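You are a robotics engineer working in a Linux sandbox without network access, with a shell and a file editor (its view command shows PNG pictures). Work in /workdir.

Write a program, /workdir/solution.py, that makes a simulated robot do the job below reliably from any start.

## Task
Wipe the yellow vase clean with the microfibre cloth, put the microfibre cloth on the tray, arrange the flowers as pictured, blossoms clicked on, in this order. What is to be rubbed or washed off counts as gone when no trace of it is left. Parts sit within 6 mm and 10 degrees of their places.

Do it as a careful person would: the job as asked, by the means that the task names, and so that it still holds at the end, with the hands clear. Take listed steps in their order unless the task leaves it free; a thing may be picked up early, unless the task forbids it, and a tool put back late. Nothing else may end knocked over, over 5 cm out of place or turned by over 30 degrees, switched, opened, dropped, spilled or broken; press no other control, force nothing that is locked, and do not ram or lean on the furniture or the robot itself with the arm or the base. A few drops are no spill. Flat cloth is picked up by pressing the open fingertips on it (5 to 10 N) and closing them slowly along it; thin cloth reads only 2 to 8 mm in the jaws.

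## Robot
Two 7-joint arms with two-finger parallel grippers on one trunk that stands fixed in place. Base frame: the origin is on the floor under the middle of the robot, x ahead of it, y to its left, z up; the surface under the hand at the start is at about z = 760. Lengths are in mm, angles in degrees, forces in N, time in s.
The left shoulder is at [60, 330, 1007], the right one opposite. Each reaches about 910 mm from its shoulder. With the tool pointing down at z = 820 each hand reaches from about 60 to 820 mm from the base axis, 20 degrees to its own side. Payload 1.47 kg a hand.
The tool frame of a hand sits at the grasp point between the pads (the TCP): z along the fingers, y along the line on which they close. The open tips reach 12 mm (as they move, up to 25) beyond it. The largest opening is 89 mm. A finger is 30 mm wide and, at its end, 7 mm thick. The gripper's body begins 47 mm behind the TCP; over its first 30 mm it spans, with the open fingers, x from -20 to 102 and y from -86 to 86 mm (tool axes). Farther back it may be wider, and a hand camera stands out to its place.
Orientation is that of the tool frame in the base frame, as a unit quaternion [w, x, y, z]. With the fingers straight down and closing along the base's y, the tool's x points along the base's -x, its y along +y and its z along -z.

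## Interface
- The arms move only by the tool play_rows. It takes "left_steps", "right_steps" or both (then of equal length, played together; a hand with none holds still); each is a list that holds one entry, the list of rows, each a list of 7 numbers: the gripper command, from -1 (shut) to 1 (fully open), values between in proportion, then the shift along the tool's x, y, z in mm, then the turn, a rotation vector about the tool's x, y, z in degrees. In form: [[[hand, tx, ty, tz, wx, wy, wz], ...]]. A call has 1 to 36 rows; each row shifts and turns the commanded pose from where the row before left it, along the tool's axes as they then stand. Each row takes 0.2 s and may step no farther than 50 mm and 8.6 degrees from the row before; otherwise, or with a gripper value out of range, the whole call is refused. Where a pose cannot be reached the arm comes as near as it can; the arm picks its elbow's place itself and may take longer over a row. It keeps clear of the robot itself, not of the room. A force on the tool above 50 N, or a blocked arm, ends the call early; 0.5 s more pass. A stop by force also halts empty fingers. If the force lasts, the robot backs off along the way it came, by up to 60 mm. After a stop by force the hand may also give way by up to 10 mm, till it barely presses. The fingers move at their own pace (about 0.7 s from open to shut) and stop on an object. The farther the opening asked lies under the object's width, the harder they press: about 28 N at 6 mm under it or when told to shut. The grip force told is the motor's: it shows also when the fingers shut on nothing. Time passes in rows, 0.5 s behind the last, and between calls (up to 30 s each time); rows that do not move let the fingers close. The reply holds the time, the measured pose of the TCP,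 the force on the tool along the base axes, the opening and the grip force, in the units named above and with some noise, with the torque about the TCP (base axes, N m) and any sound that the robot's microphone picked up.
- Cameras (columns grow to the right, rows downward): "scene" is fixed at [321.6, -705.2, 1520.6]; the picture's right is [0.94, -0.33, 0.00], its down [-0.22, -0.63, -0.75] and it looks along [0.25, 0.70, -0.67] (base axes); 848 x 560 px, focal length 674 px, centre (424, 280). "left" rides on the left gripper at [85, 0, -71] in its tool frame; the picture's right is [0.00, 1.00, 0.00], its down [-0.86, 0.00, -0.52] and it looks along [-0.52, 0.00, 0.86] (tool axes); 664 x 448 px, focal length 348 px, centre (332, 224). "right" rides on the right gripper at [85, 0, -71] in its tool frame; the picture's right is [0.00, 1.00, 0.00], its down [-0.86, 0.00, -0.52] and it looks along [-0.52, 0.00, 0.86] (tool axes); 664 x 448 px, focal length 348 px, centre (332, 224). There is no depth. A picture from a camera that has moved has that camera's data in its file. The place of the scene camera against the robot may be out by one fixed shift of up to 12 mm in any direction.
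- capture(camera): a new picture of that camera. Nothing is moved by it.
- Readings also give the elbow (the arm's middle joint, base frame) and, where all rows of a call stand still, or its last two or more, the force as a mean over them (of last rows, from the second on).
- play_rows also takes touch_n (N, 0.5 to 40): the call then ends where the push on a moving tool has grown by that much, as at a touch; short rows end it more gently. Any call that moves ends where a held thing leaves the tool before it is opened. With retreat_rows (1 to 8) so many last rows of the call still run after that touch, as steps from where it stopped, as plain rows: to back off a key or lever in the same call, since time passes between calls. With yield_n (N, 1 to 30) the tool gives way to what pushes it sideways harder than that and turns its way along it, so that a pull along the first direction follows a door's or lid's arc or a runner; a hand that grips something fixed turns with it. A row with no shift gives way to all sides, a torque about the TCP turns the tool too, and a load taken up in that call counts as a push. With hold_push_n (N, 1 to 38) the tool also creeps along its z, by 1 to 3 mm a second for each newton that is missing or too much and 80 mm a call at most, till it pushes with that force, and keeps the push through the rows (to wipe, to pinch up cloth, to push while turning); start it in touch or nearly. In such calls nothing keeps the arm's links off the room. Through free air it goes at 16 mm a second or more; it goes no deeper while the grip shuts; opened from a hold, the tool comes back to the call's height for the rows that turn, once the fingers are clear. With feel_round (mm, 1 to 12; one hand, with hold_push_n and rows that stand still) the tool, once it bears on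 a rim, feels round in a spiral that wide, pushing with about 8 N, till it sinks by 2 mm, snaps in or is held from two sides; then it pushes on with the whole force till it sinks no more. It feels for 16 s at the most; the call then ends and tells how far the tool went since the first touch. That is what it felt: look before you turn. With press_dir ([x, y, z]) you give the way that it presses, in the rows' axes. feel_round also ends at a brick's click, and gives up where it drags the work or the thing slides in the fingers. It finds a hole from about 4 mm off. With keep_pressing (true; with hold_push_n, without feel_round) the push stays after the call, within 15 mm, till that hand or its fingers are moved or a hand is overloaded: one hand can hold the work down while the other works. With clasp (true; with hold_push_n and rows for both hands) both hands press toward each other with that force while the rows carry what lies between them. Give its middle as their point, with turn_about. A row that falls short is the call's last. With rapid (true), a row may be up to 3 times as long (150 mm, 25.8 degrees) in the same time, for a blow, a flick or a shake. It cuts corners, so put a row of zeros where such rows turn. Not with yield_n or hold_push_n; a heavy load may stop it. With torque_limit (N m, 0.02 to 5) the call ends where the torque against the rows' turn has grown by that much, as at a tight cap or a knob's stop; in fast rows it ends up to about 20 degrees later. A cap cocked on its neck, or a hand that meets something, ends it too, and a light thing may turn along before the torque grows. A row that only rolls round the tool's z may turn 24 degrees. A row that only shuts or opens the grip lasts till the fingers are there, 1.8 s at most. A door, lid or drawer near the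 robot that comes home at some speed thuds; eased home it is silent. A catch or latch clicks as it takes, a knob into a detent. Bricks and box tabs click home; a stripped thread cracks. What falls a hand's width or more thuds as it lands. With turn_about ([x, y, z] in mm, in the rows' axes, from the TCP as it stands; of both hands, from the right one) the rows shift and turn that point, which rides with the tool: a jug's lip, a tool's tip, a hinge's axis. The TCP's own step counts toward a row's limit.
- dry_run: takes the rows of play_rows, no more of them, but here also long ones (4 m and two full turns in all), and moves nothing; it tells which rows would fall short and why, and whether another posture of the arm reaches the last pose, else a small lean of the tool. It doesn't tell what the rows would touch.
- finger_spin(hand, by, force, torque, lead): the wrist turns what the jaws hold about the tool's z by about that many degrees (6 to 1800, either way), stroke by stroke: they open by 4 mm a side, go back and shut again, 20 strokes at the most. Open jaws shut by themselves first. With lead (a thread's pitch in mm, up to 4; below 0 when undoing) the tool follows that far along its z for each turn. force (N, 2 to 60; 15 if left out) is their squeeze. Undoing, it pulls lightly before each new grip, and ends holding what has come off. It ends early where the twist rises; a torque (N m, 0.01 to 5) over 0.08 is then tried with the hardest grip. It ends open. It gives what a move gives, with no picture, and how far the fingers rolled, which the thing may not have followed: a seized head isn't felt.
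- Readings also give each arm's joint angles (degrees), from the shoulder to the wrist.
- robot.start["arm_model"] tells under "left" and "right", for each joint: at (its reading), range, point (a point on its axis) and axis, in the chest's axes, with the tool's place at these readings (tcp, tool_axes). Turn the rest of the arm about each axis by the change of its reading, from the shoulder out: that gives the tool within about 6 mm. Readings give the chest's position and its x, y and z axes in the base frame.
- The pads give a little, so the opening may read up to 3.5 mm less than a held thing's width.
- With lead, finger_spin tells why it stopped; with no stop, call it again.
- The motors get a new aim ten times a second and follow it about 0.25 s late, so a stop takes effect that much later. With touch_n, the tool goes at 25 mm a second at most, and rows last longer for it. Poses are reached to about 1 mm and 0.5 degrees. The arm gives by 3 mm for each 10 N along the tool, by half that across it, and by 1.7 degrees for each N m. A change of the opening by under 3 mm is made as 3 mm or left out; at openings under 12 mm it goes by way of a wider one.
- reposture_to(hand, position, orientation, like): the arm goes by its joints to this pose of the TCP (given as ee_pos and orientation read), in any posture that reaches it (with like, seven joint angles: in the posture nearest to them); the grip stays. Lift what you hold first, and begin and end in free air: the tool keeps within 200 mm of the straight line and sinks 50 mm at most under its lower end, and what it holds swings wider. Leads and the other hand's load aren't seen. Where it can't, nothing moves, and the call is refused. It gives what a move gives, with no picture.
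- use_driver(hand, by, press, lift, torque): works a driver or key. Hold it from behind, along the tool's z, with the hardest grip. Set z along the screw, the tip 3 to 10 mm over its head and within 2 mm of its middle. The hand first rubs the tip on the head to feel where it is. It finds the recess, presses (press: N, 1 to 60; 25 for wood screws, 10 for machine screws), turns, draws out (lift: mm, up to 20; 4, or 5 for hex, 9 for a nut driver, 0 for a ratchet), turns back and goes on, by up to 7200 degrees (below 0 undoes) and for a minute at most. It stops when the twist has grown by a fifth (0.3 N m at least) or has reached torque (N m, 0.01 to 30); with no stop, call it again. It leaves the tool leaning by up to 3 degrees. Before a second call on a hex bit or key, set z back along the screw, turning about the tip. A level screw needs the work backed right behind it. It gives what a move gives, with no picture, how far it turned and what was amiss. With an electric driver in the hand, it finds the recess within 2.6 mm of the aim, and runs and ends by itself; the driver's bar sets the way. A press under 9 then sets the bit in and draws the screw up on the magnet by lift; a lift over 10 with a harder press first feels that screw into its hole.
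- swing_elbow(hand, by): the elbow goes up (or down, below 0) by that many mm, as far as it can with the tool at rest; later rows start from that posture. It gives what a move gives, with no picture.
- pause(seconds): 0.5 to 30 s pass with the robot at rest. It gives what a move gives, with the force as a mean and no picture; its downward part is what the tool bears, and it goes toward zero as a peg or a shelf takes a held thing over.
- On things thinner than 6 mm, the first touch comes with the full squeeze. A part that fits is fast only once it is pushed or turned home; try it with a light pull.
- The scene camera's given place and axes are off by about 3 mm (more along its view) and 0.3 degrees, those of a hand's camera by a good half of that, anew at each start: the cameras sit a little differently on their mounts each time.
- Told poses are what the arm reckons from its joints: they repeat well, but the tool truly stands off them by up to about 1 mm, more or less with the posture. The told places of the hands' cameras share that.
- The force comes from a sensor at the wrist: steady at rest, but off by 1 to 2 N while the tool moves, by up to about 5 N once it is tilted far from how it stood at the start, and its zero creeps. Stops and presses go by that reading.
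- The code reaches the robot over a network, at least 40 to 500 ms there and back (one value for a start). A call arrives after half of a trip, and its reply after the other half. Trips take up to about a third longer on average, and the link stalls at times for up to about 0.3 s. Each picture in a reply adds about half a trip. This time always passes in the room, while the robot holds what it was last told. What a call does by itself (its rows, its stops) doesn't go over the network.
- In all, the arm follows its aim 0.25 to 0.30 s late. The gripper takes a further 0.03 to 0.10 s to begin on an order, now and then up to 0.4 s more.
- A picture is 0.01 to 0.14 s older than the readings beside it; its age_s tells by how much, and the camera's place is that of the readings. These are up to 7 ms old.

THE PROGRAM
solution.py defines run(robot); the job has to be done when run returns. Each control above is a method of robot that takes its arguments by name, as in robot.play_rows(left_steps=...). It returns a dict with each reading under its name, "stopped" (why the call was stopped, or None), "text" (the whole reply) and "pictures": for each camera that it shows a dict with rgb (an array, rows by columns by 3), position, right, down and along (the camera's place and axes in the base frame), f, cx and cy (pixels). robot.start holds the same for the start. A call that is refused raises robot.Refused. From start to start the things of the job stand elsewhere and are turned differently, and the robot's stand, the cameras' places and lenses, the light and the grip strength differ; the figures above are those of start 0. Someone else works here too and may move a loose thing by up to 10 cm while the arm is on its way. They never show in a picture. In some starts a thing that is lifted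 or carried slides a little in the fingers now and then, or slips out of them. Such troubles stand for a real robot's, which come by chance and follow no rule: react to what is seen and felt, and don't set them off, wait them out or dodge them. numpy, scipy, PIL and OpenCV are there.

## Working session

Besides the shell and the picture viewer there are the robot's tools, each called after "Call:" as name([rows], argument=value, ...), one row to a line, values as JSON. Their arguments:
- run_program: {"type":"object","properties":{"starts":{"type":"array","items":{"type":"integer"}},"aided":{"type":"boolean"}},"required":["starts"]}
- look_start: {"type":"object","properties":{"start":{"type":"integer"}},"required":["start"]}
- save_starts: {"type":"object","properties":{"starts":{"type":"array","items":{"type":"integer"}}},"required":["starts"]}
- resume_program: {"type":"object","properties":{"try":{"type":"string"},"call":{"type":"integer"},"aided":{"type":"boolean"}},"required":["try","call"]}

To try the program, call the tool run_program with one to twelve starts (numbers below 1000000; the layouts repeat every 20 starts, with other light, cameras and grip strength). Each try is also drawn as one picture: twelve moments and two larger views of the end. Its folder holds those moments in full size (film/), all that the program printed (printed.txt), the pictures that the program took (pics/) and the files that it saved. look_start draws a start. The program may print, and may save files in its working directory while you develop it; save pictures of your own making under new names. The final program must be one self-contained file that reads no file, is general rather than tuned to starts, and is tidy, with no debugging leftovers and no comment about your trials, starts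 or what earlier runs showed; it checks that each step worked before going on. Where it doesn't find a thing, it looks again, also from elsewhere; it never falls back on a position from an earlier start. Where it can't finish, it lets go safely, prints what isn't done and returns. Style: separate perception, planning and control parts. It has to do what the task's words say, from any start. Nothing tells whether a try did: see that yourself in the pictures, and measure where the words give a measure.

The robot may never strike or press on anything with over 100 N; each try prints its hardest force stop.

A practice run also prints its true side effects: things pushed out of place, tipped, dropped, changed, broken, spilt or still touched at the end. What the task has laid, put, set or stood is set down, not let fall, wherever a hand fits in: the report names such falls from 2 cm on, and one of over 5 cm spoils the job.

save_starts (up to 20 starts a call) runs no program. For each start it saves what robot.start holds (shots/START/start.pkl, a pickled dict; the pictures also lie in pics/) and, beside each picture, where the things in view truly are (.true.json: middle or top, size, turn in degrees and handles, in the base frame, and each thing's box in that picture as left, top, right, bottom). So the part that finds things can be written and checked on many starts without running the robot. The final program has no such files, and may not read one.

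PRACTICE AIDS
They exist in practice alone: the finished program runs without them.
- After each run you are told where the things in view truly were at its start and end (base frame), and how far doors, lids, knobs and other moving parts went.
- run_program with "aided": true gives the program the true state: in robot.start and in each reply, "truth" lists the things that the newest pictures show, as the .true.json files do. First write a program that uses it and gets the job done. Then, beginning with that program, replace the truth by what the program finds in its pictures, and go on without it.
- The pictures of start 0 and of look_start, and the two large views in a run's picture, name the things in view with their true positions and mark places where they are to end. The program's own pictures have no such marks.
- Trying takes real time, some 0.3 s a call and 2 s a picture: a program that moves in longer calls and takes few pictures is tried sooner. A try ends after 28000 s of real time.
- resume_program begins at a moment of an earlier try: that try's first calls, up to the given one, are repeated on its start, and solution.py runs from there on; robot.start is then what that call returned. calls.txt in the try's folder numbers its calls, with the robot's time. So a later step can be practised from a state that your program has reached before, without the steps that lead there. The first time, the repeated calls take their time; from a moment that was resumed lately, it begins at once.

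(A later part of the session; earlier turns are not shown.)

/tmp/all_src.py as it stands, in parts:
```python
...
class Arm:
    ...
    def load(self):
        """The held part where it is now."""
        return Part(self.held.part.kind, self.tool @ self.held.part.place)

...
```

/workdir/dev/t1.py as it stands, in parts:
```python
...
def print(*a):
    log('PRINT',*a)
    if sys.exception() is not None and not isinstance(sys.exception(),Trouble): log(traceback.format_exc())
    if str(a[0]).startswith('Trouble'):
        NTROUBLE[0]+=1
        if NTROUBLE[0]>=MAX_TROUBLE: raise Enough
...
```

Call:
run_program(starts=[1040,1042,1043,1046,1047,1049,1051,1054,1057,1059], aided=true)

```text
start 1040: the program ran to its end; ended at 1078 s after 682 calls; force stops 0; side effects: none; picture: runs/026_start1040/film.png
truly, at the start (base frame, mm): microfibre cloth middle [769.0, 206.0, 775.0], its own corners [[709.0, 265.0, 768.0], [707.0, 256.0, 774.0], [699.0, 253.0, 780.0], [715.0, 266.0, 785.0]], 27% lying open; yellow vase middle [543.0, 91.0, 832.0], turned -90.0 degrees; tray top [807.0, 175.0, 765.0], turned -86.0 degrees; stem holder middle [458.0, -207.0, 800.0], turned -88.0 degrees; sprig middle [434.0, -112.0, 785.0], turned -21.0 degrees; sprig middle [613.0, -181.0, 785.0], turned 136.0 degrees; sprig middle [674.0, -263.0, 772.0], turned -21.0 degrees; sprig middle [562.0, -294.0, 771.0], turned 105.0 degrees; sprig middle [538.0, -60.0, 785.0], turned 130.0 degrees; white blossom middle [358.0, -66.0, 771.0], turned -10.0 degrees; pink blossom middle [454.0, 112.0, 771.0], turned 100.0 degrees; pink blossom middle [422.0, -277.0, 771.0], turned 89.0 degrees; pink blossom middle [391.0, -9.0, 771.0], turned -115.0 degrees; pink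 blossom middle [529.0, -237.0, 783.0], turned -179.0 degrees; flower stand middle [536.0, -136.0, 780.0], turned -88.0 degrees
truly, at the end (base frame, mm): microfibre cloth middle [719.0, 212.0, 783.0], its own corners [[710.0, 139.0, 771.0], [713.0, 141.0, 785.0], [718.0, 136.0, 793.0], [702.0, 142.0, 794.0]], 20% lying open; yellow vase middle [545.0, 86.0, 832.0], turned -87.0 degrees; tray top [807.0, 175.0, 765.0], turned -86.0 degrees; stem holder middle [545.0, 87.0, 910.0], turned -46.0 degrees; sprig middle [544.0, 90.0, 967.0], turned 95.0 degrees; sprig middle [572.0, 60.0, 942.0], turned 58.0 degrees; sprig middle [572.0, 112.0, 943.0], turned -48.0 degrees; sprig middle [519.0, 115.0, 942.0], turned 66.0 degrees; sprig middle [518.0, 62.0, 943.0], turned 86.0 degrees; white blossom middle [544.0, 93.0, 1029.0], turned 47.0 degrees; pink blossom middle [500.0, 45.0, 1000.0], turned 96.0 degrees; pink blossom middle [501.0, 133.0, 999.0], turned 96.0 degrees; pink blossom middle [591.0, 129.0, 1000.0], turned -14.0 degrees; pink blossom middle [587.0, 43.0, 1000.0], turned 96.0 degrees
truly, parts that move: nozzle turns from 0 (shut) to 90 (open) degrees: 0 at the start, 0 to 0 on the way, 0 at the end

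start 1042: the program ran to its end; ended at 1079 s after 812 calls; force stops 0; side effects: none; picture: runs/026_start1042/film.png
truly, at the start (base frame, mm): microfibre cloth middle [678.0, 249.0, 775.0], its own corners [[622.0, 312.0, 768.0], [619.0, 303.0, 774.0], [611.0, 301.0, 780.0], [627.0, 313.0, 785.0]], 28% lying open; yellow vase middle [432.0, 212.0, 832.0], turned -101.0 degrees; tray top [714.0, 215.0, 765.0], turned -90.0 degrees; stem holder middle [284.0, -107.0, 788.0], turned 51.0 degrees; sprig middle [318.0, 85.0, 776.0], turned 131.0 degrees; sprig middle [398.0, -182.0, 777.0], turned -136.0 degrees; sprig middle [571.0, -174.0, 771.0], turned 119.0 degrees; sprig middle [554.0, 173.0, 788.0], turned 66.0 degrees; sprig middle [424.0, -179.0, 791.0], turned -78.0 degrees; white blossom middle [297.0, 2.0, 769.0], turned -91.0 degrees; pink blossom middle [269.0, 58.0, 769.0], turned -128.0 degrees; pink blossom middle [431.0, -71.0, 783.0], turned -166.0 degrees; pink blossom middle [292.0, 150.0, 771.0], turned 157.0 degrees; pink blossom middle [500.0, -30.0, 783.0], turned -53.0 degrees; flower stand middle [440.0, -40.0, 780.0], turned -90.0 degrees
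truly, at the end (base frame, mm): microfibre cloth middle [699.0, 272.0, 781.0], its own corners [[719.0, 326.0, 768.0], [697.0, 322.0, 768.0], [674.0, 328.0, 768.0], [673.0, 342.0, 787.0]], 22% lying open; yellow vase middle [434.0, 206.0, 832.0], turned -84.0 degrees; stem holder middle [436.0, 206.0, 910.0], turned 131.0 degrees; sprig middle [412.0, 234.0, 943.0], turned 23.0 degrees; sprig middle [460.0, 176.0, 942.0], turned -63.0 degrees; sprig middle [437.0, 205.0, 967.0], turned 73.0 degrees; sprig middle [465.0, 232.0, 942.0], turned 144.0 degrees; sprig middle [408.0, 183.0, 943.0], turned 105.0 degrees; white blossom middle [439.0, 202.0, 1029.0], turned 33.0 degrees; pink blossom middle [390.0, 164.0, 1000.0], turned -67.0 degrees; pink blossom middle [483.0, 245.0, 1001.0], turned -129.0 degrees; pink blossom middle [473.0, 158.0, 1001.0], turned -155.0 degrees; pink blossom middle [396.0, 251.0, 1001.0], turned -30.0 degrees
truly, parts that move: nozzle turns from 0 (shut) to 90 (open) degrees: 0 at the start, 0 to 0 on the way, 0 at the end; trigger turns from 0 (shut) to 22 (open) degrees: -0 at the start, -0 to -0 on the way, -0 at the end

start 1043: the program ran to its end; ended at 1115 s after 812 calls; force stops 0; side effects: none; picture: runs/026_start1043/film.png
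truly, at the start (base frame, mm): microfibre cloth middle [707.0, 73.0, 775.0], its own corners [[651.0, 137.0, 768.0], [649.0, 127.0, 774.0], [641.0, 125.0, 780.0], [657.0, 137.0, 785.0]], 27% lying open; yellow vase middle [469.0, 7.0, 832.0], turned -78.0 degrees; tray top [743.0, 39.0, 765.0], turned -90.0 degrees; stem holder middle [394.0, -324.0, 800.0], turned 106.0 degrees; sprig middle [532.0, -133.0, 793.0], turned -44.0 degrees; sprig middle [505.0, -439.0, 773.0], turned -54.0 degrees; sprig middle [617.0, -109.0, 775.0], turned 66.0 degrees; sprig middle [472.0, -307.0, 785.0], turned 47.0 degrees; sprig middle [368.0, -69.0, 772.0], turned 27.0 degrees; white blossom middle [522.0, -125.0, 772.0], turned -116.0 degrees; pink blossom middle [373.0, 2.0, 771.0], turned -79.0 degrees; pink blossom middle [325.0, -143.0, 771.0], turned 60.0 degrees; pink blossom middle [538.0, -240.0, 783.0], turned 112.0 degrees; pink blossom middle [448.0, -365.0, 771.0], turned 4.0 degrees; flower stand middle [490.0, -240.0, 780.0], turned -90.0 degrees
truly, at the end (base frame, mm): microfibre cloth middle [748.0, 42.0, 781.0], its own corners [[770.0, 82.0, 768.0], [673.0, 47.0, 768.0], [654.0, 67.0, 768.0], [671.0, 84.0, 771.0]], 28% lying open; yellow vase middle [466.0, 0.0, 832.0], turned -89.0 degrees; tray top [743.0, 40.0, 765.0], turned -90.0 degrees; stem holder middle [468.0, 1.0, 910.0], turned 140.0 degrees; sprig middle [438.0, 26.0, 942.0], turned 174.0 degrees; sprig middle [493.0, 29.0, 942.0], turned -18.0 degrees; sprig middle [445.0, -29.0, 942.0], turned -19.0 degrees; sprig middle [498.0, -23.0, 942.0], turned 20.0 degrees; sprig middle [467.0, 2.0, 967.0], turned 144.0 degrees; white blossom middle [467.0, 0.0, 1029.0], turned -97.0 degrees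; pink blossom middle [514.0, -38.0, 1001.0], turned 116.0 degrees; pink blossom middle [506.0, 51.0, 1000.0], turned 115.0 degrees; pink blossom middle [429.0, -46.0, 1001.0], turned 60.0 degrees; pink blossom middle [419.0, 42.0, 999.0], turned 164.0 degrees
truly, parts that move: nozzle turns from 0 (shut) to 90 (open) degrees: 0 at the start, 0 to 0 on the way, 0 at the end

start 1046: the program ran to its end; ended at 960 s after 698 calls; force stops 0; side effects: none; picture: runs/026_start1046/film.png
truly, at the start (base frame, mm): microfibre cloth middle [728.0, 99.0, 775.0], its own corners [[672.0, 162.0, 768.0], [669.0, 153.0, 774.0], [661.0, 151.0, 780.0], [677.0, 162.0, 785.0]], 28% lying open; yellow vase middle [496.0, 46.0, 832.0], turned -86.0 degrees; tray top [764.0, 65.0, 765.0], turned -90.0 degrees; stem holder middle [414.0, -319.0, 794.0], turned -12.0 degrees; sprig middle [418.0, 145.0, 773.0], turned -86.0 degrees; sprig middle [623.0, -201.0, 783.0], turned 105.0 degrees; sprig middle [578.0, -281.0, 781.0], turned -91.0 degrees; sprig middle [468.0, -150.0, 783.0], turned 35.0 degrees; sprig middle [545.0, -315.0, 773.0], turned 124.0 degrees; white blossom middle [336.0, -96.0, 771.0], turned -119.0 degrees; pink blossom middle [539.0, -61.0, 771.0], turned -67.0 degrees; pink blossom middle [404.0, 75.0, 771.0], turned -103.0 degrees; pink blossom middle [355.0, 6.0, 771.0], turned 116.0 degrees; pink blossom middle [312.0, -197.0, 771.0], turned 51.0 degrees; flower stand middle [490.0, -190.0, 780.0], turned -90.0 degrees; oleander posy leaflet middle [788.0, -322.0, 893.0], turned -92.0 degrees
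truly, at the end (base frame, mm): microfibre cloth middle [720.0, 62.0, 781.0], its own corners [[779.0, 70.0, 768.0], [777.0, 100.0, 771.0], [778.0, 106.0, 775.0], [787.0, 97.0, 789.0]], 21% lying open; yellow vase middle [493.0, 40.0, 832.0], turned -89.0 degrees; tray top [764.0, 65.0, 765.0], turned -90.0 degrees; stem holder middle [493.0, 42.0, 910.0], turned 44.0 degrees; sprig middle [492.0, 44.0, 967.0], turned -178.0 degrees; sprig middle [466.0, 68.0, 942.0], turned -148.0 degrees; sprig middle [520.0, 67.0, 943.0], turned -83.0 degrees; sprig middle [520.0, 15.0, 942.0], turned 57.0 degrees; sprig middle [465.0, 15.0, 942.0], turned -119.0 degrees; white blossom middle [493.0, 45.0, 1029.0], turned -100.0 degrees; pink blossom middle [450.0, -2.0, 1000.0], turned -28.0 degrees; pink blossom middle [536.0, -5.0, 1000.0], turned -116.0 degrees; pink blossom middle [448.0, 87.0, 999.0], turned 131.0 degrees; pink blossom middle [538.0, 86.0, 1000.0], turned 76.0 degrees
truly, parts that move: nozzle turns from 0 (shut) to 90 (open) degrees: 0 at the start, 0 to 0 on the way, 0 at the end

start 1047: the program ran to its end; ended at 1097 s after 918 calls; force stops 0; side effects: none; picture: runs/026_start1047/film.png
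truly, at the start (base frame, mm): microfibre cloth middle [663.0, 158.0, 775.0], its own corners [[607.0, 222.0, 768.0], [604.0, 212.0, 774.0], [596.0, 210.0, 780.0], [612.0, 222.0, 785.0]], 27% lying open; yellow vase middle [430.0, 121.0, 832.0], turned -91.0 degrees; tray top [699.0, 125.0, 765.0], turned -90.0 degrees; stem holder middle [322.0, -171.0, 800.0], turned 89.0 degrees; sprig middle [529.0, -53.0, 796.0], turned -143.0 degrees; sprig middle [599.0, -105.0, 772.0], turned 29.0 degrees; sprig middle [603.0, -225.0, 773.0], turned -3.0 degrees; sprig middle [403.0, -325.0, 771.0], turned -4.0 degrees; sprig middle [468.0, -209.0, 785.0], turned -49.0 degrees; white blossom middle [486.0, -296.0, 771.0], turned -145.0 degrees; pink blossom middle [400.0, -174.0, 783.0], turned -14.0 degrees; pink blossom middle [333.0, 114.0, 771.0], turned -31.0 degrees; pink blossom middle [345.0, -47.0, 783.0], turned 11.0 degrees; pink blossom middle [352.0, 27.0, 771.0], turned -12.0 degrees; flower stand middle [440.0, -140.0, 780.0], turned -90.0 degrees; spray head middle [812.0, 186.0, 890.0], turned -178.0 degrees
truly, at the end (base frame, mm): microfibre cloth middle [683.0, 128.0, 783.0], its own corners [[687.0, 192.0, 768.0], [663.0, 182.0, 768.0], [649.0, 181.0, 768.0], [645.0, 192.0, 785.0]], 20% lying open; yellow vase middle [431.0, 113.0, 832.0], turned -86.0 degrees; tray top [699.0, 125.0, 765.0], turned -90.0 degrees; stem holder middle [429.0, 114.0, 910.0], turned 134.0 degrees; sprig middle [405.0, 142.0, 943.0], turned 23.0 degrees; sprig middle [402.0, 87.0, 942.0], turned -66.0 degrees; sprig middle [458.0, 139.0, 942.0], turned -1.0 degrees; sprig middle [432.0, 115.0, 967.0], turned 48.0 degrees; sprig middle [455.0, 88.0, 943.0], turned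 113.0 degrees; white blossom middle [432.0, 116.0, 1029.0], turned -161.0 degrees; pink blossom middle [389.0, 160.0, 1000.0], turned 20.0 degrees; pink blossom middle [386.0, 72.0, 1001.0], turned 73.0 degrees; pink blossom middle [473.0, 68.0, 1000.0], turned -29.0 degrees; pink blossom middle [477.0, 157.0, 999.0], turned 18.0 degrees
truly, parts that move: nozzle turns from 0 (shut) to 90 (open) degrees: 0 at the start, 0 to 0 on the way, 0 at the end

start 1049: the program ran to its end; ended at 1061 s after 760 calls; force stops 0; side effects: none; picture: runs/026_start1049/film.png
truly, at the start (base frame, mm): microfibre cloth middle [628.0, 199.0, 775.0], its own corners [[572.0, 262.0, 768.0], [569.0, 253.0, 774.0], [561.0, 251.0, 780.0], [577.0, 263.0, 785.0]], 28% lying open; yellow vase middle [382.0, 163.0, 832.0], turned -89.0 degrees; tray top [664.0, 165.0, 765.0], turned -90.0 degrees; stem holder middle [227.0, -148.0, 788.0], turned -102.0 degrees; sprig middle [264.0, 72.0, 773.0], turned 11.0 degrees; sprig middle [560.0, -51.0, 776.0], turned -21.0 degrees; sprig middle [482.0, -245.0, 773.0], turned -51.0 degrees; sprig middle [286.0, -217.0, 773.0], turned 111.0 degrees; sprig middle [369.0, -243.0, 771.0], turned -134.0 degrees; white blossom middle [360.0, -267.0, 769.0], turned 14.0 degrees; pink blossom middle [421.0, -83.0, 783.0], turned -111.0 degrees; pink blossom middle [329.0, -19.0, 783.0], turned -137.0 degrees; pink blossom middle [263.0, 20.0, 771.0], turned -91.0 degrees; pink blossom middle [443.0, 57.0, 771.0], turned 38.0 degrees; flower stand middle [390.0, -90.0, 780.0], turned -90.0 degrees; oleander posy leaflet middle [687.0, -219.0, 893.0], turned -86.0 degrees
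truly, at the end (base frame, mm): microfibre cloth middle [647.0, 166.0, 784.0], its own corners [[657.0, 230.0, 768.0], [635.0, 222.0, 768.0], [627.0, 223.0, 768.0], [615.0, 233.0, 787.0]], 19% lying open; yellow vase middle [384.0, 154.0, 832.0], turned -88.0 degrees; stem holder middle [385.0, 156.0, 910.0], turned -47.0 degrees; sprig middle [356.0, 131.0, 942.0], turned -174.0 degrees; sprig middle [387.0, 156.0, 967.0], turned -106.0 degrees; sprig middle [414.0, 180.0, 942.0], turned -33.0 degrees; sprig middle [410.0, 129.0, 943.0], turned 177.0 degrees; sprig middle [359.0, 184.0, 942.0], turned -169.0 degrees; white blossom middle [391.0, 156.0, 1029.0], turned -57.0 degrees; pink blossom middle [428.0, 109.0, 1000.0], turned -100.0 degrees; pink blossom middle [342.0, 200.0, 1000.0], turned -128.0 degrees; pink blossom middle [432.0, 196.0, 1000.0], turned -68.0 degrees; pink blossom middle [340.0, 116.0, 1001.0], turned 61.0 degrees
truly, parts that move: nozzle turns from 0 (shut) to 90 (open) degrees: 0 at the start, 0 to 0 on the way, 0 at the end

start 1051: the program ran to its end; ended at 1063 s after 741 calls; force stops 0; side effects: none; picture: runs/026_start1051/film.png
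truly, at the start (base frame, mm): microfibre cloth middle [762.0, 284.0, 775.0], its own corners [[708.0, 349.0, 768.0], [705.0, 340.0, 774.0], [697.0, 338.0, 780.0], [713.0, 349.0, 785.0]], 27% lying open; yellow vase middle [538.0, 211.0, 832.0], turned -94.0 degrees; tray top [797.0, 249.0, 765.0], turned -92.0 degrees; stem holder middle [396.0, -150.0, 794.0], turned 73.0 degrees; sprig middle [437.0, 81.0, 776.0], turned 143.0 degrees; sprig middle [585.0, -99.0, 784.0], turned 142.0 degrees; sprig middle [632.0, -10.0, 796.0], turned 114.0 degrees; sprig middle [637.0, 91.0, 777.0], turned 112.0 degrees; sprig middle [707.0, 1.0, 772.0], turned -137.0 degrees; white blossom middle [382.0, -25.0, 771.0], turned 178.0 degrees; pink blossom middle [499.0, 66.0, 783.0], turned 12.0 degrees; pink blossom middle [530.0, -185.0, 771.0], turned -17.0 degrees; pink blossom middle [531.0, -127.0, 783.0], turned -169.0 degrees; pink blossom middle [581.0, -31.0, 783.0], turned -108.0 degrees; flower stand middle [540.0, -40.0, 780.0], turned -90.0 degrees
truly, at the end (base frame, mm): microfibre cloth middle [804.0, 262.0, 786.0], its own corners [[884.0, 247.0, 768.0], [882.0, 270.0, 768.0], [826.0, 254.0, 784.0], [851.0, 274.0, 810.0]], 19% lying open; yellow vase middle [544.0, 203.0, 832.0], turned -92.0 degrees; tray top [797.0, 249.0, 765.0], turned -92.0 degrees
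truly, parts that move: nozzle turns from 0 (shut) to 90 (open) degrees: 0 at the start, 0 to 0 on the way, 0 at the end

start 1054: the program ran to its end; ended at 1033 s after 709 calls; force stops 0; side effects: none; picture: runs/026_start1054/film.png
truly, at the start (base frame, mm): microfibre cloth middle [660.0, 183.0, 775.0], its own corners [[601.0, 245.0, 768.0], [599.0, 235.0, 774.0], [591.0, 233.0, 780.0], [607.0, 245.0, 785.0]], 27% lying open; yellow vase middle [430.0, 84.0, 832.0], turned -104.0 degrees; tray top [697.0, 152.0, 765.0], turned -88.0 degrees; stem holder middle [279.0, -215.0, 788.0], turned 100.0 degrees; sprig middle [342.0, -7.0, 771.0], turned 99.0 degrees; sprig middle [529.0, -174.0, 785.0], turned 66.0 degrees; sprig middle [540.0, -331.0, 771.0], turned 6.0 degrees; sprig middle [472.0, -168.0, 831.0], turned -12.0 degrees; sprig middle [434.0, -302.0, 771.0], turned -38.0 degrees; white blossom middle [315.0, 79.0, 771.0], turned -114.0 degrees; pink blossom middle [300.0, -102.0, 771.0], turned 80.0 degrees; pink blossom middle [369.0, -98.0, 783.0], turned 28.0 degrees; pink blossom middle [471.0, -20.0, 771.0], turned 99.0 degrees; pink blossom middle [276.0, 2.0, 771.0], turned -86.0 degrees; flower stand middle [440.0, -140.0, 780.0], turned -90.0 degrees; spray head middle [807.0, 217.0, 890.0], turned -176.0 degrees
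truly, at the end (base frame, mm): microfibre cloth middle [685.0, 140.0, 788.0], its own corners [[732.0, 125.0, 768.0], [665.0, 222.0, 768.0], [676.0, 227.0, 768.0], [703.0, 216.0, 768.0]], 20% lying open; yellow vase middle [428.0, 79.0, 832.0], turned -85.0 degrees; stem holder middle [430.0, 80.0, 910.0], turned 133.0 degrees; sprig middle [401.0, 57.0, 943.0], turned 169.0 degrees; sprig middle [456.0, 54.0, 943.0], turned 99.0 degrees; sprig middle [405.0, 108.0, 943.0], turned -4.0 degrees; sprig middle [429.0, 78.0, 967.0], turned -2.0 degrees; sprig middle [457.0, 106.0, 943.0], turned -148.0 degrees; white blossom middle [426.0, 75.0, 1029.0], turned -101.0 degrees; pink blossom middle [386.0, 127.0, 999.0], turned 130.0 degrees; pink blossom middle [477.0, 124.0, 999.0], turned 60.0 degrees; pink blossom middle [382.0, 40.0, 1000.0], turned -125.0 degrees; pink blossom middle [474.0, 36.0, 1000.0], turned 20.0 degrees
truly, parts that move: nozzle turns from 0 (shut) to 90 (open) degrees: 0 at the start, 0 to 0 on the way, 0 at the end

start 1057: the program ran to its end; ended at 1521 s after 887 calls; force stops 0; side effects: none; picture: runs/026_start1057/film.png
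truly, at the start (base frame, mm): microfibre cloth middle [628.0, 99.0, 775.0], its own corners [[572.0, 162.0, 768.0], [569.0, 153.0, 774.0], [561.0, 151.0, 780.0], [577.0, 163.0, 785.0]], 28% lying open; yellow vase middle [382.0, 59.0, 832.0], turned -94.0 degrees; tray top [664.0, 65.0, 765.0], turned -90.0 degrees; stem holder middle [255.0, -46.0, 788.0], turned -142.0 degrees; sprig middle [394.0, -287.0, 785.0], turned 59.0 degrees; sprig middle [584.0, -308.0, 772.0], turned 15.0 degrees; sprig middle [578.0, -166.0, 773.0], turned 34.0 degrees; sprig middle [278.0, -260.0, 782.0], turned 149.0 degrees; sprig middle [339.0, -235.0, 785.0], turned 177.0 degrees; white blossom middle [218.0, -136.0, 771.0], turned 113.0 degrees; pink blossom middle [440.0, -46.0, 771.0], turned -15.0 degrees; pink blossom middle [428.0, -359.0, 771.0], turned -172.0 degrees; pink blossom middle [359.0, -60.0, 771.0], turned -173.0 degrees; pink blossom middle [369.0, -343.0, 771.0], turned -169.0 degrees; flower stand middle [390.0, -190.0, 780.0], turned -90.0 degrees; oleander posy leaflet middle [705.0, -310.0, 893.0], turned -90.0 degrees
truly, at the end (base frame, mm): microfibre cloth middle [630.0, 57.0, 784.0], its own corners [[705.0, 6.0, 771.0], [630.0, 144.0, 768.0], [643.0, 148.0, 768.0], [667.0, 136.0, 768.0]], 22% lying open; yellow vase middle [390.0, 57.0, 832.0], turned -85.0 degrees; stem holder middle [391.0, 59.0, 910.0], turned 137.0 degrees; sprig middle [417.0, 88.0, 942.0], turned 116.0 degrees; sprig middle [364.0, 32.0, 942.0], turned 158.0 degrees; sprig middle [419.0, 34.0, 943.0], turned 87.0 degrees; sprig middle [391.0, 61.0, 967.0], turned 152.0 degrees; sprig middle [363.0, 86.0, 942.0], turned 104.0 degrees; white blossom middle [392.0, 62.0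, 1029.0], turned 134.0 degrees; pink blossom middle [347.0, 13.0, 1000.0], turned 161.0 degrees; pink blossom middle [343.0, 100.0, 1000.0], turned -136.0 degrees; pink blossom middle [435.0, 18.0, 1001.0], turned 134.0 degrees; pink blossom middle [432.0, 105.0, 1000.0], turned 157.0 degrees
truly, parts that move: nozzle turns from 0 (shut) to 90 (open) degrees: 0 at the start, 0 to 0 on the way, 0 at the end

start 1059: the program ran to its end; ended at 1064 s after 668 calls; force stops 0; side effects: none; picture: runs/026_start1059/film.png
truly, at the start (base frame, mm): microfibre cloth middle [660.0, 269.0, 775.0], its own corners [[601.0, 329.0, 768.0], [599.0, 320.0, 774.0], [591.0, 317.0, 780.0], [606.0, 330.0, 785.0]], 27% lying open; yellow vase middle [427.0, 227.0, 832.0], turned -103.0 degrees; tray top [697.0, 237.0, 765.0], turned -87.0 degrees; stem holder middle [392.0, -117.0, 800.0], turned 171.0 degrees; sprig middle [328.0, -10.0, 784.0], turned -110.0 degrees; sprig middle [608.0, 10.0, 772.0], turned -49.0 degrees; sprig middle [574.0, -170.0, 771.0], turned 145.0 degrees; sprig middle [283.0, 81.0, 772.0], turned -177.0 degrees; sprig middle [375.0, -238.0, 773.0], turned -33.0 degrees; white blossom middle [432.0, 45.0, 783.0], turned 160.0 degrees; pink blossom middle [405.0, -22.0, 783.0], turned -90.0 degrees; pink blossom middle [496.0, 40.0, 783.0], turned 123.0 degrees; pink blossom middle [281.0, -113.0, 771.0], turned -82.0 degrees; flower stand middle [440.0, -40.0, 780.0], turned -90.0 degrees; spray head middle [807.0, 304.0, 890.0], turned -175.0 degrees; tray middle [697.0, 237.0, 772.0], turned -87.0 degrees
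truly, at the end (base frame, mm): yellow vase middle [426.0, 217.0, 832.0], turned -89.0 degrees; stem holder middle [427.0, 219.0, 910.0], turned -136.0 degrees; sprig middle [455.0, 244.0, 943.0], turned -39.0 degrees; sprig middle [400.0, 192.0, 942.0], turned -68.0 degrees; sprig middle [454.0, 192.0, 942.0], turned 61.0 degrees; sprig middle [427.0, 222.0, 967.0], turned 96.0 degrees; sprig middle [402.0, 245.0, 943.0], turned -5.0 degrees; white blossom middle [423.0, 224.0, 1029.0], turned 172.0 degrees; pink blossom middle [472.0, 173.0, 999.0], turned -24.0 degrees; pink blossom middle [474.0, 260.0, 1000.0], turned -54.0 degrees; pink blossom middle [381.0, 178.0, 1000.0], turned 117.0 degrees; pink blossom middle [385.0, 262.0, 1001.0], turned -40.0 degrees
```

```bash
cd /workdir; for s in 1040 1042 1043 1046 1047 1049 1051 1054 1057 1059; do echo "== $s"; grep -E "PRINT|ENOUGH|Traceback|SEEK|NUDGE|SHOVE|END" runs/026_start$s/log.txt | cut -c1-200 | head -24; done
```

```text
== 1040
1078.2  2838 PRINT Done.
1078.2  2838 END
== 1042
 659.8  2054 PRINT Trouble: the sprig does not find its seat.
1078.8  2912 PRINT Done.
1078.8  2912 END
== 1043
 857.1  2325 PRINT Trouble: the pink blossom has slipped out of the left hand.
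1114.5  2808 PRINT Done.
1114.5  2808 END
== 1046
 800.6  2223 SEEK 3
 959.5  2526 PRINT Done.
 959.5  2526 END
== 1047
 679.9  2031 PRINT Trouble: the pink blossom does not find its seat.
 687.4  2053 SEEK 1
 730.7  2148 PRINT Trouble: the pink blossom does not find its seat.
 738.7  2171 SEEK 1
 761.3  2221 PRINT Trouble: the pink blossom does not find its seat.
 960.7  2641 PRINT Trouble: the pink blossom does not find its seat.
 967.9  2662 SEEK 3
 987.6  2705 PRINT Trouble: the pink blossom does not find its seat.
 994.9  2724 SEEK 3
1018.5  2775 PRINT Trouble: the pink blossom does not find its seat.
1097.1  2903 PRINT Done.
1097.1  2903 END
== 1049
1061.0  2665 PRINT Done.
1061.0  2665 END
== 1051
1063.1  2726 PRINT Done.
1063.1  2726 END
== 1054
1032.8  2586 PRINT Done.
1032.8  2586 END
== 1057
 314.2  1199 PRINT Trouble: the sprig has slipped out of the right hand.
 802.1  2091 PRINT Trouble: the sprig is not where it was seen.
1147.1  2698 SEEK 2
1521.0  3365 PRINT Done.
1521.0  3365 END
== 1059
1064.1  2743 PRINT Done.
1064.1  2743 END
```

View /workdir/runs/026_start1051/film.png

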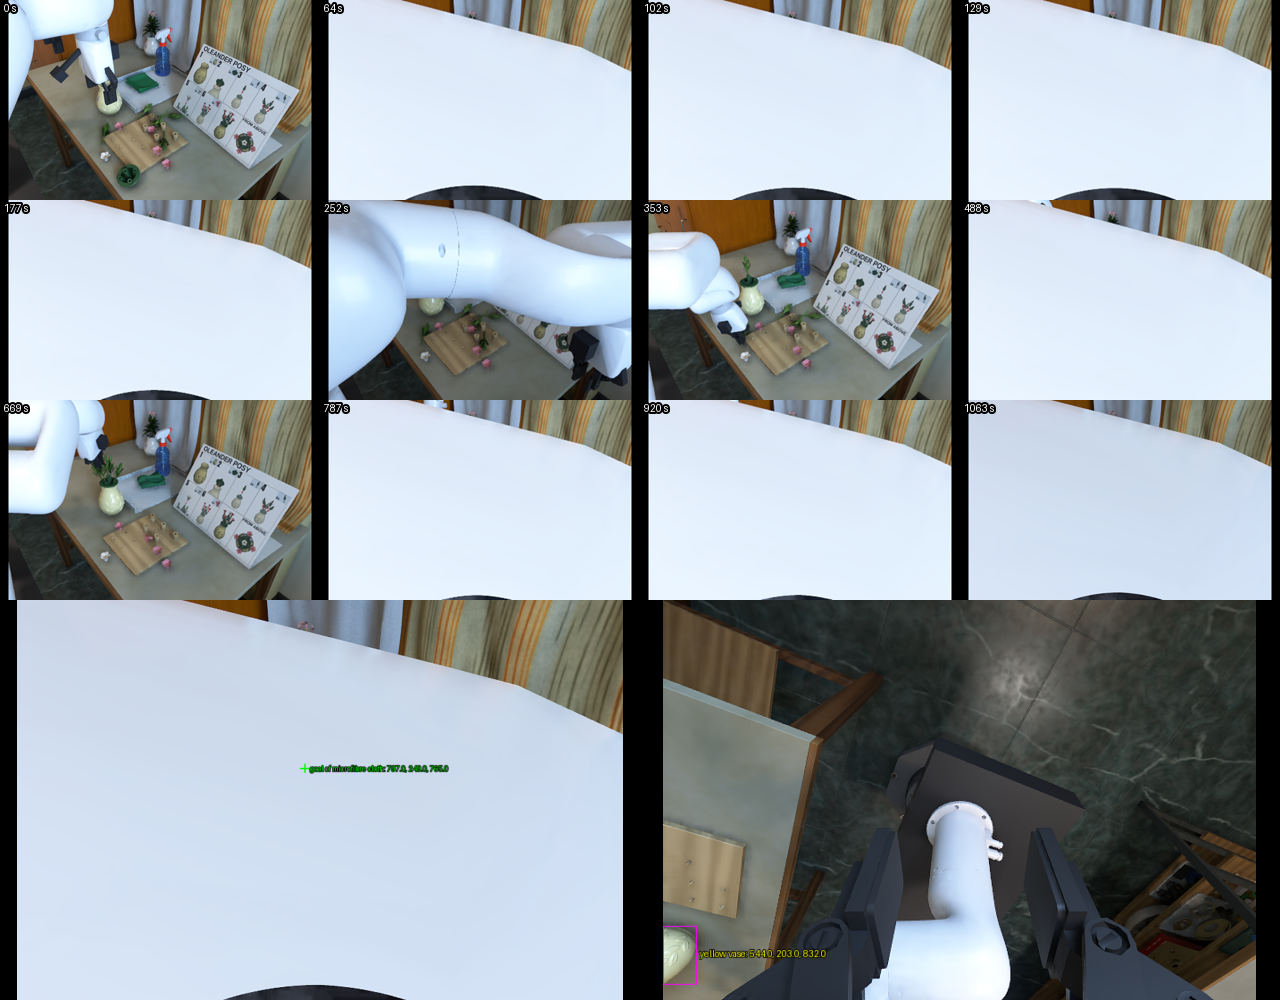

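```bash
cd /workdir; python - <<'E'
import pickle,glob
for f in sorted(glob.glob('runs/026_start1051/shot*.pkl'))[-2:]:
    p=pickle.load(open(f,'rb')); print(f,[(t['name'][:6],t.get('centre')) for t in p['truth'] if t['name'][:4] in('spri','pink','whit','stem','micr')])
E
grep -v "#" runs/026_start1047/log.txt | awk '($1>645 && $1<815) || ($1>925 && $1<1080)' | cut -c1-170
```

```text
runs/026_start1051/shot212.pkl [('microf', [804.0, 262.0, 786.0]), ('stem h', [545.0, 205.0, 910.0]), ('sprig', [573.0, 230.0, 943.0]), ('sprig', [545.0, 205.0, 967.0]), ('sprig', [522.0, 234.0, 943.0]), ('sprig', [517.0, 183.0, 943.0]), ('sprig', [571.0, 177.0, 942.0]), ('white ', [540.0, 203.0, 1029.0]), ('pink b', [506.0, 253.0, 1000.0]), ('pink b', [587.0, 159.0, 1000.0]), ('pink b', [591.0, 245.0, 1001.0]), ('pink b', [498.0, 168.0, 1001.0])]
runs/026_start1051/shot213.pkl [('microf', [804.0, 262.0, 786.0]), ('stem h', [545.0, 205.0, 910.0]), ('sprig', [573.0, 230.0, 943.0]), ('sprig', [545.0, 205.0, 967.0]), ('sprig', [522.0, 234.0, 943.0]), ('sprig', [517.0, 183.0, 943.0]), ('sprig', [571.0, 177.0, 942.0]), ('white ', [540.0, 203.0, 1029.0]), ('pink b', [506.0, 253.0, 1000.0]), ('pink b', [587.0, 159.0, 1000.0]), ('pink b', [591.0, 245.0, 1001.0]), ('pink b', [498.0, 168.0, 1001.0])]
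 651.9  1971   fit41 find_held Hpink 5@140 0.63 d [-5.2, -0.7, -1.5] [-4.8, -2.3, -1.5] err [-3.9  0.8 -1.7] tilt 27/25
 651.9  1973   fit42 find_planted BUD_LOOK 5@140 0.75 d [-1.0, -0.5, 0.4] [6.4, 3.0, -2.8] err [-1.9 -0.7 -0.1] tilt 24/23
 654.7  1980   fit43 find_swayed BUD_LOOK 1@141 0.65 d [0.3, -0.4, 0.0] [0.3, -0.4, 0.0] err [-0.5 -1.8  1.1] tilt 24/23
 657.7  1986   touch -> True 11.13 
 659.3  1991   fit44 find_swayed BUD_LOOK 1@142 0.66 d [0.6, -0.6, -0.0] [0.6, -0.6, -0.0] err [-2.5 -0.3 -1.5] tilt 24/23
 661.9  1995   touch -> True 13.91 
 663.5  1999   fit45 find_swayed BUD_LOOK 1@143 0.63 d [-0.3, 0.4, -0.0] [-0.3, 0.4, -0.0] err [-2.7  0.  -1.4] tilt 24/23
 666.2  2003   touch -> True 13.37 
 667.8  2008   fit46 find_swayed BUD_LOOK 1@144 0.64 d [-0.1, 0.0, 0.0] [-0.1, 0.0, 0.0] err [-2.9 -0.1 -1.7] tilt 24/23
 670.5  2013   touch -> True 13.76 
 672.1  2017   fit47 find_swayed BUD_LOOK 1@145 0.64 d [-0.0, 0.2, -0.1] [-0.0, 0.2, -0.1] err [-2.8  0.  -1.8] tilt 24/23
 674.8  2022   touch -> True 13.96 
 676.4  2026   fit48 find_swayed BUD_LOOK 1@146 0.65 d [-0.0, -0.0, 0.0] [-0.0, -0.0, 0.0] err [-2.6 -0.3 -1.5] tilt 24/23
 679.1  2030   touch -> True 13.6 
 679.9  2031 PRINT Trouble: the pink blossom does not find its seat.
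 681.8  2034 CLICK 1 l  c0.0 [485, 154, 1021] t21 
 687.4  2053   fit49 find_held Hpink 5@151 0.61 d [-2.8, 0.0, -0.7] [-2.1, -0.2, -0.8] err [-5.   3.1 -3.2] tilt 25/22
 687.4  2053 SEEK 1
 687.4  2053   flank -> l  c2.7 [453, 51, 1097] t44 
 699.2  2077   fit50 find_planted TOP_LOOK 4@155 0.68 d [-1.0, -0.4, -0.6] [4.6, 1.1, -2.7] err [-2.8 -1.7 -0.5] tilt 23/23
 705.4  2090   fit51 find_swayed BUD_LOOK 1@156 0.61 d [1.0, 1.9, -0.8] [1.0, 1.9, -0.8] err [-0.8 -0.6 -0.1] tilt 23/23
 708.5  2095   touch -> True 10.79 
 710.1  2099   fit52 find_swayed BUD_LOOK 1@157 0.65 d [0.4, -0.4, -0.0] [0.4, -0.4, -0.0] err [-3.   1.1 -3.1] tilt 23/23
 712.7  2104   touch -> True 13.66 
 714.4  2109   fit53 find_swayed BUD_LOOK 1@158 0.64 d [0.3, 0.1, -0.1] [0.3, 0.1, -0.1] err [-3.2  1.6 -3.3] tilt 23/23
 717.0  2114   touch -> True 13.95 
 718.6  2119   fit54 find_swayed BUD_LOOK 1@159 0.64 d [0.5, -0.7, 0.0] [0.5, -0.7, 0.0] err [-2.8  0.7 -3. ] tilt 23/23
 721.3  2125   touch -> True 13.22 
 722.9  2130   fit55 find_swayed BUD_LOOK 1@160 0.66 d [-0.4, -2.1, 0.7] [-0.4, -2.1, 0.7] err [-2.2  0.6 -2.9] tilt 23/23
 725.7  2136   touch -> True 13.59 
 727.2  2140   fit56 find_swayed BUD_LOOK 1@161 0.64 d [-0.2, 0.2, 0.0] [-0.2, 0.2, 0.0] err [-2.6  1.  -3. ] tilt 23/23
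 729.9  2146   touch -> True 13.57 
 730.7  2148 PRINT Trouble: the pink blossom does not find its seat.
 733.1  2153 CLICK 1 l  c0.1 [487, 152, 1019] t23 
 738.7  2171   fit57 find_held Hpink 5@166 0.57 d [-4.7, -0.0, -1.0] [-3.7, 0.0, -1.1] err [-10.6   1.4  -4.3] tilt 24/19
 738.7  2171 SEEK 1
 738.7  2171   flank -> l  c3.0 [439, 198, 1075] t45 
 750.7  2199   fit58 find_planted TOP_LOOK 4@170 0.67 d [-1.0, -1.2, -1.8] [2.6, 3.9, -4.3] err [-1.9  0.5 -1.9] tilt 23/23
 756.7  2212   fit59 find_swayed BUD_LOOK 1@171 0.61 d [0.9, -1.2, 0.1] [0.9, -1.2, 0.1] err [ 0.4 -1.  -0.8] tilt 23/23
 760.4  2219   touch -> False 0.66 
 761.3  2221 PRINT Trouble: the pink blossom does not find its seat.
 762.3  2223 SET_DOWN left
 762.3  2225   fit60 find_held Hpink 1@172 0.50 d [0.5, -0.1, -0.4] [0.4, -0.0, -0.3] err [-9.8  1.1 -3.8] tilt 23/19
 769.8  2238   touch -> True 2.19 
 771.8  2242 PICK pink 1
 771.8  2243   pick -> l petals50 c0.3 [403, 260, 791] t10 a10
 776.4  2252   relocate -> fit61 pink 0.71 [411. 257. 772.] err [ 0.2 -1.8  1. ] tilt 0/0
 776.4  2252   pick -> l petals50 c0.2 [414, 257, 795] t10 a10
 781.5  2260   touch -> False 0.37 
 783.3  2263   seize -> left petals 31.5
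 788.8  2275 CLICK 1 l  c0.2 [481, 161, 1020] t26 
 796.5  2297   fit62 find_held Hpink 5@180 0.58 d [0.9, -2.1, -0.7] [0.0, -2.5, -0.5] err [-0.2 -1.4 -2.4] tilt 24/25
 804.1  2317   fit63 find_held Hpink 5@185 0.67 d [-1.3, -1.8, -2.9] [-2.1, -2.3, -2.7] err [-0.9 -0.2 -0.3] tilt 25/25
 804.1  2318   fit64 find_planted BUD_LOOK 5@185 0.73 d [-1.0, -0.4, -0.0] [5.9, 1.6, -2.6] err [-0.2 -0.4 -0.2] tilt 24/23
 806.7  2324   fit65 find_swayed BUD_LOOK 1@186 0.64 d [0.1, 0.2, -0.1] [0.1, 0.2, -0.1] err [ 1.4 -0.9  0.8] tilt 24/23
 809.4  2329   touch -> True 12.22 
 811.0  2334   fit66 find_swayed BUD_LOOK 1@187 0.64 d [-0.0, 0.1, -0.0] [-0.0, 0.1, -0.0] err [-0.6 -0.1 -0.5] tilt 24/23
 814.4  2341   touch -> True 7.39 
 814.4  2341   feel_in -> 0.57
 925.2  2558   relocate -> fit78 pink 0.74 [330. 115. 772.] err [-2.8  0.5  1.1] tilt 1/0
 925.2  2558   pick -> l petals50 c0.5 [328, 114, 795] t10 a10
 930.5  2566   touch -> False 1.03 snap
 931.7  2567   seize -> left petals 31.5
 935.6  2575 CLICK 3 l  c0.2 [376, 60, 1022] t32 
 941.0  2592   fit79 find_held Hpink 5@228 0.42 d [-4.4, -1.2, -1.6] [-4.9, -1.5, -1.5] err [ 2.1  2.1 -1.9] tilt 22/23
 947.3  2609   fit80 find_held Hpink 5@233 0.57 d [-3.7, -1.5, -2.2] [-4.3, -1.6, -2.1] err [ 2.1  2.7 -4.5] tilt 22/23
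 953.7  2625   fit81 find_held Hpink 5@238 0.58 d [-10.9, -0.8, -0.4] [-9.5, -1.7, -0.5] err [ 8.1  3.3 -3.1] tilt 27/23
 953.7  2626   fit82 find_planted BUD_LOOK 5@238 0.64 d [1.3, 0.3, -0.8] [-6.4, 0.3, -3.1] err [-0.6 -0.9 -0.8] tilt 23/23
 956.3  2632   fit83 find_swayed BUD_LOOK 1@239 0.54 d [0.0, 0.2, 0.1] [0.0, 0.2, 0.1] err [-2.2 -1.1 -0. ] tilt 23/23
 959.9  2639   touch -> False 0.6 
 960.7  2641 PRINT Trouble: the pink blossom does not find its seat.
 962.7  2645 CLICK 3 l  c0.1 [364, 66, 1017] t28 
 967.9  2662   fit84 find_held Hpink 5@244 0.58 d [-0.3, 0.1, 0.2] [-0.4, -0.1, 0.3] err [ 9.1  4.1 -3.3] tilt 23/19
 967.9  2662 SEEK 3
 967.9  2662   flank -> l  c2.8 [361, 109, 1083] t31 
 980.4  2691   fit85 find_planted TOP_LOOK 4@248 0.65 d [1.4, 0.3, -2.8] [-3.8, 3.6, -3.5] err [ 0.8  0.9 -1.9] tilt 21/23
 987.6  2705 PRINT Trouble: the pink blossom does not find its seat.
 989.6  2709 CLICK 3 l  c0.1 [366, 70, 1017] t26 
 994.9  2724   fit86 find_held Hpink 5@254 0.57 d [-5.7, 0.5, -1.3] [-4.2, -0.1, -1.3] err [14.8  5.6 -4.8] tilt 25/17
 994.9  2724 SEEK 3
 994.9  2724   flank -> l  c2.8 [365, 116, 1082] t32 
1007.0  2752   fit87 find_planted TOP_LOOK 4@258 0.66 d [1.6, 0.6, -3.3] [-3.6, 2.9, -4.2] err [ 1.   0.7 -2.6] tilt 21/23
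1014.1  2766   fit88 find_swayed BUD_LOOK 1@259 0.49 d [0.7, -1.2, -0.1] [0.7, -1.2, -0.1] err [ 0.2 -1.  -1.9] tilt 21/23
1017.7  2773   touch -> False 0.94 
1018.5  2775 PRINT Trouble: the pink blossom does not find its seat.
1019.5  2777 SET_DOWN left
1019.5  2778   fit89 find_held Hpink 1@260 0.49 d [0.5, -0.1, -0.3] [0.7, -0.1, -0.3] err [14.7  4.5 -4.3] tilt 25/17
1028.3  2795   touch -> False 0.73 
1030.3  2798 PICK pink 3
1030.3  2799   pick -> l petals50 c0.3 [442, 260, 790] t10 a10
1034.9  2807   relocate -> fit90 pink 0.71 [453. 251. 772.] err [ 1.7 -1.4  1. ] tilt 0/0
1034.9  2807   pick -> l petals50 c0.2 [455, 251, 795] t10 a10
1040.0  2814   touch -> False 0.46 
1041.2  2816   seize -> left petals 31.5
1048.3  2829 CLICK 3 l  c0.2 [380, 68, 1021] t18 
1055.1  2844   fit91 find_held Hpink 5@268 0.71 d [0.0, 1.5, -0.7] [-0.2, 1.3, -0.6] err [ 1.6 -2.2  0.1] tilt 21/21
1055.1  2845   fit92 find_planted BUD_LOOK 5@268 0.69 d [0.7, 0.2, -0.6] [-2.8, 0.3, -1.5] err [ 0.9 -0.9  0.2] tilt 21/23
1057.7  2850   fit93 find_swayed BUD_LOOK 1@269 0.58 d [0.1, 0.1, 0.1] [0.1, 0.1, 0.1] err [ 1.9 -1.5  1.6] tilt 21/23
1061.0  2856   touch -> True 6.35 
1061.0  2856   feel_in -> -0.45
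1062.2  2858   press -> 15 [384.2, 63.7, 1022.7] snap
1070.9  2874   fit94 find_crowned Ppink 4@273 0.60 d [-1.3, -1.0, -1.2] [-1.6, -1.3, -1.4] err [ 1.2 -2.8  1.1] tilt 21/23
1070.9  2874 CHECK
```

```bash
cd /workdir/dev; python fv.py 026 1047 41l,49l,57l,62l,63l,79l,80l,81l,84l,86l,89l,91l 75 2.5
```

```text
(no output)
```

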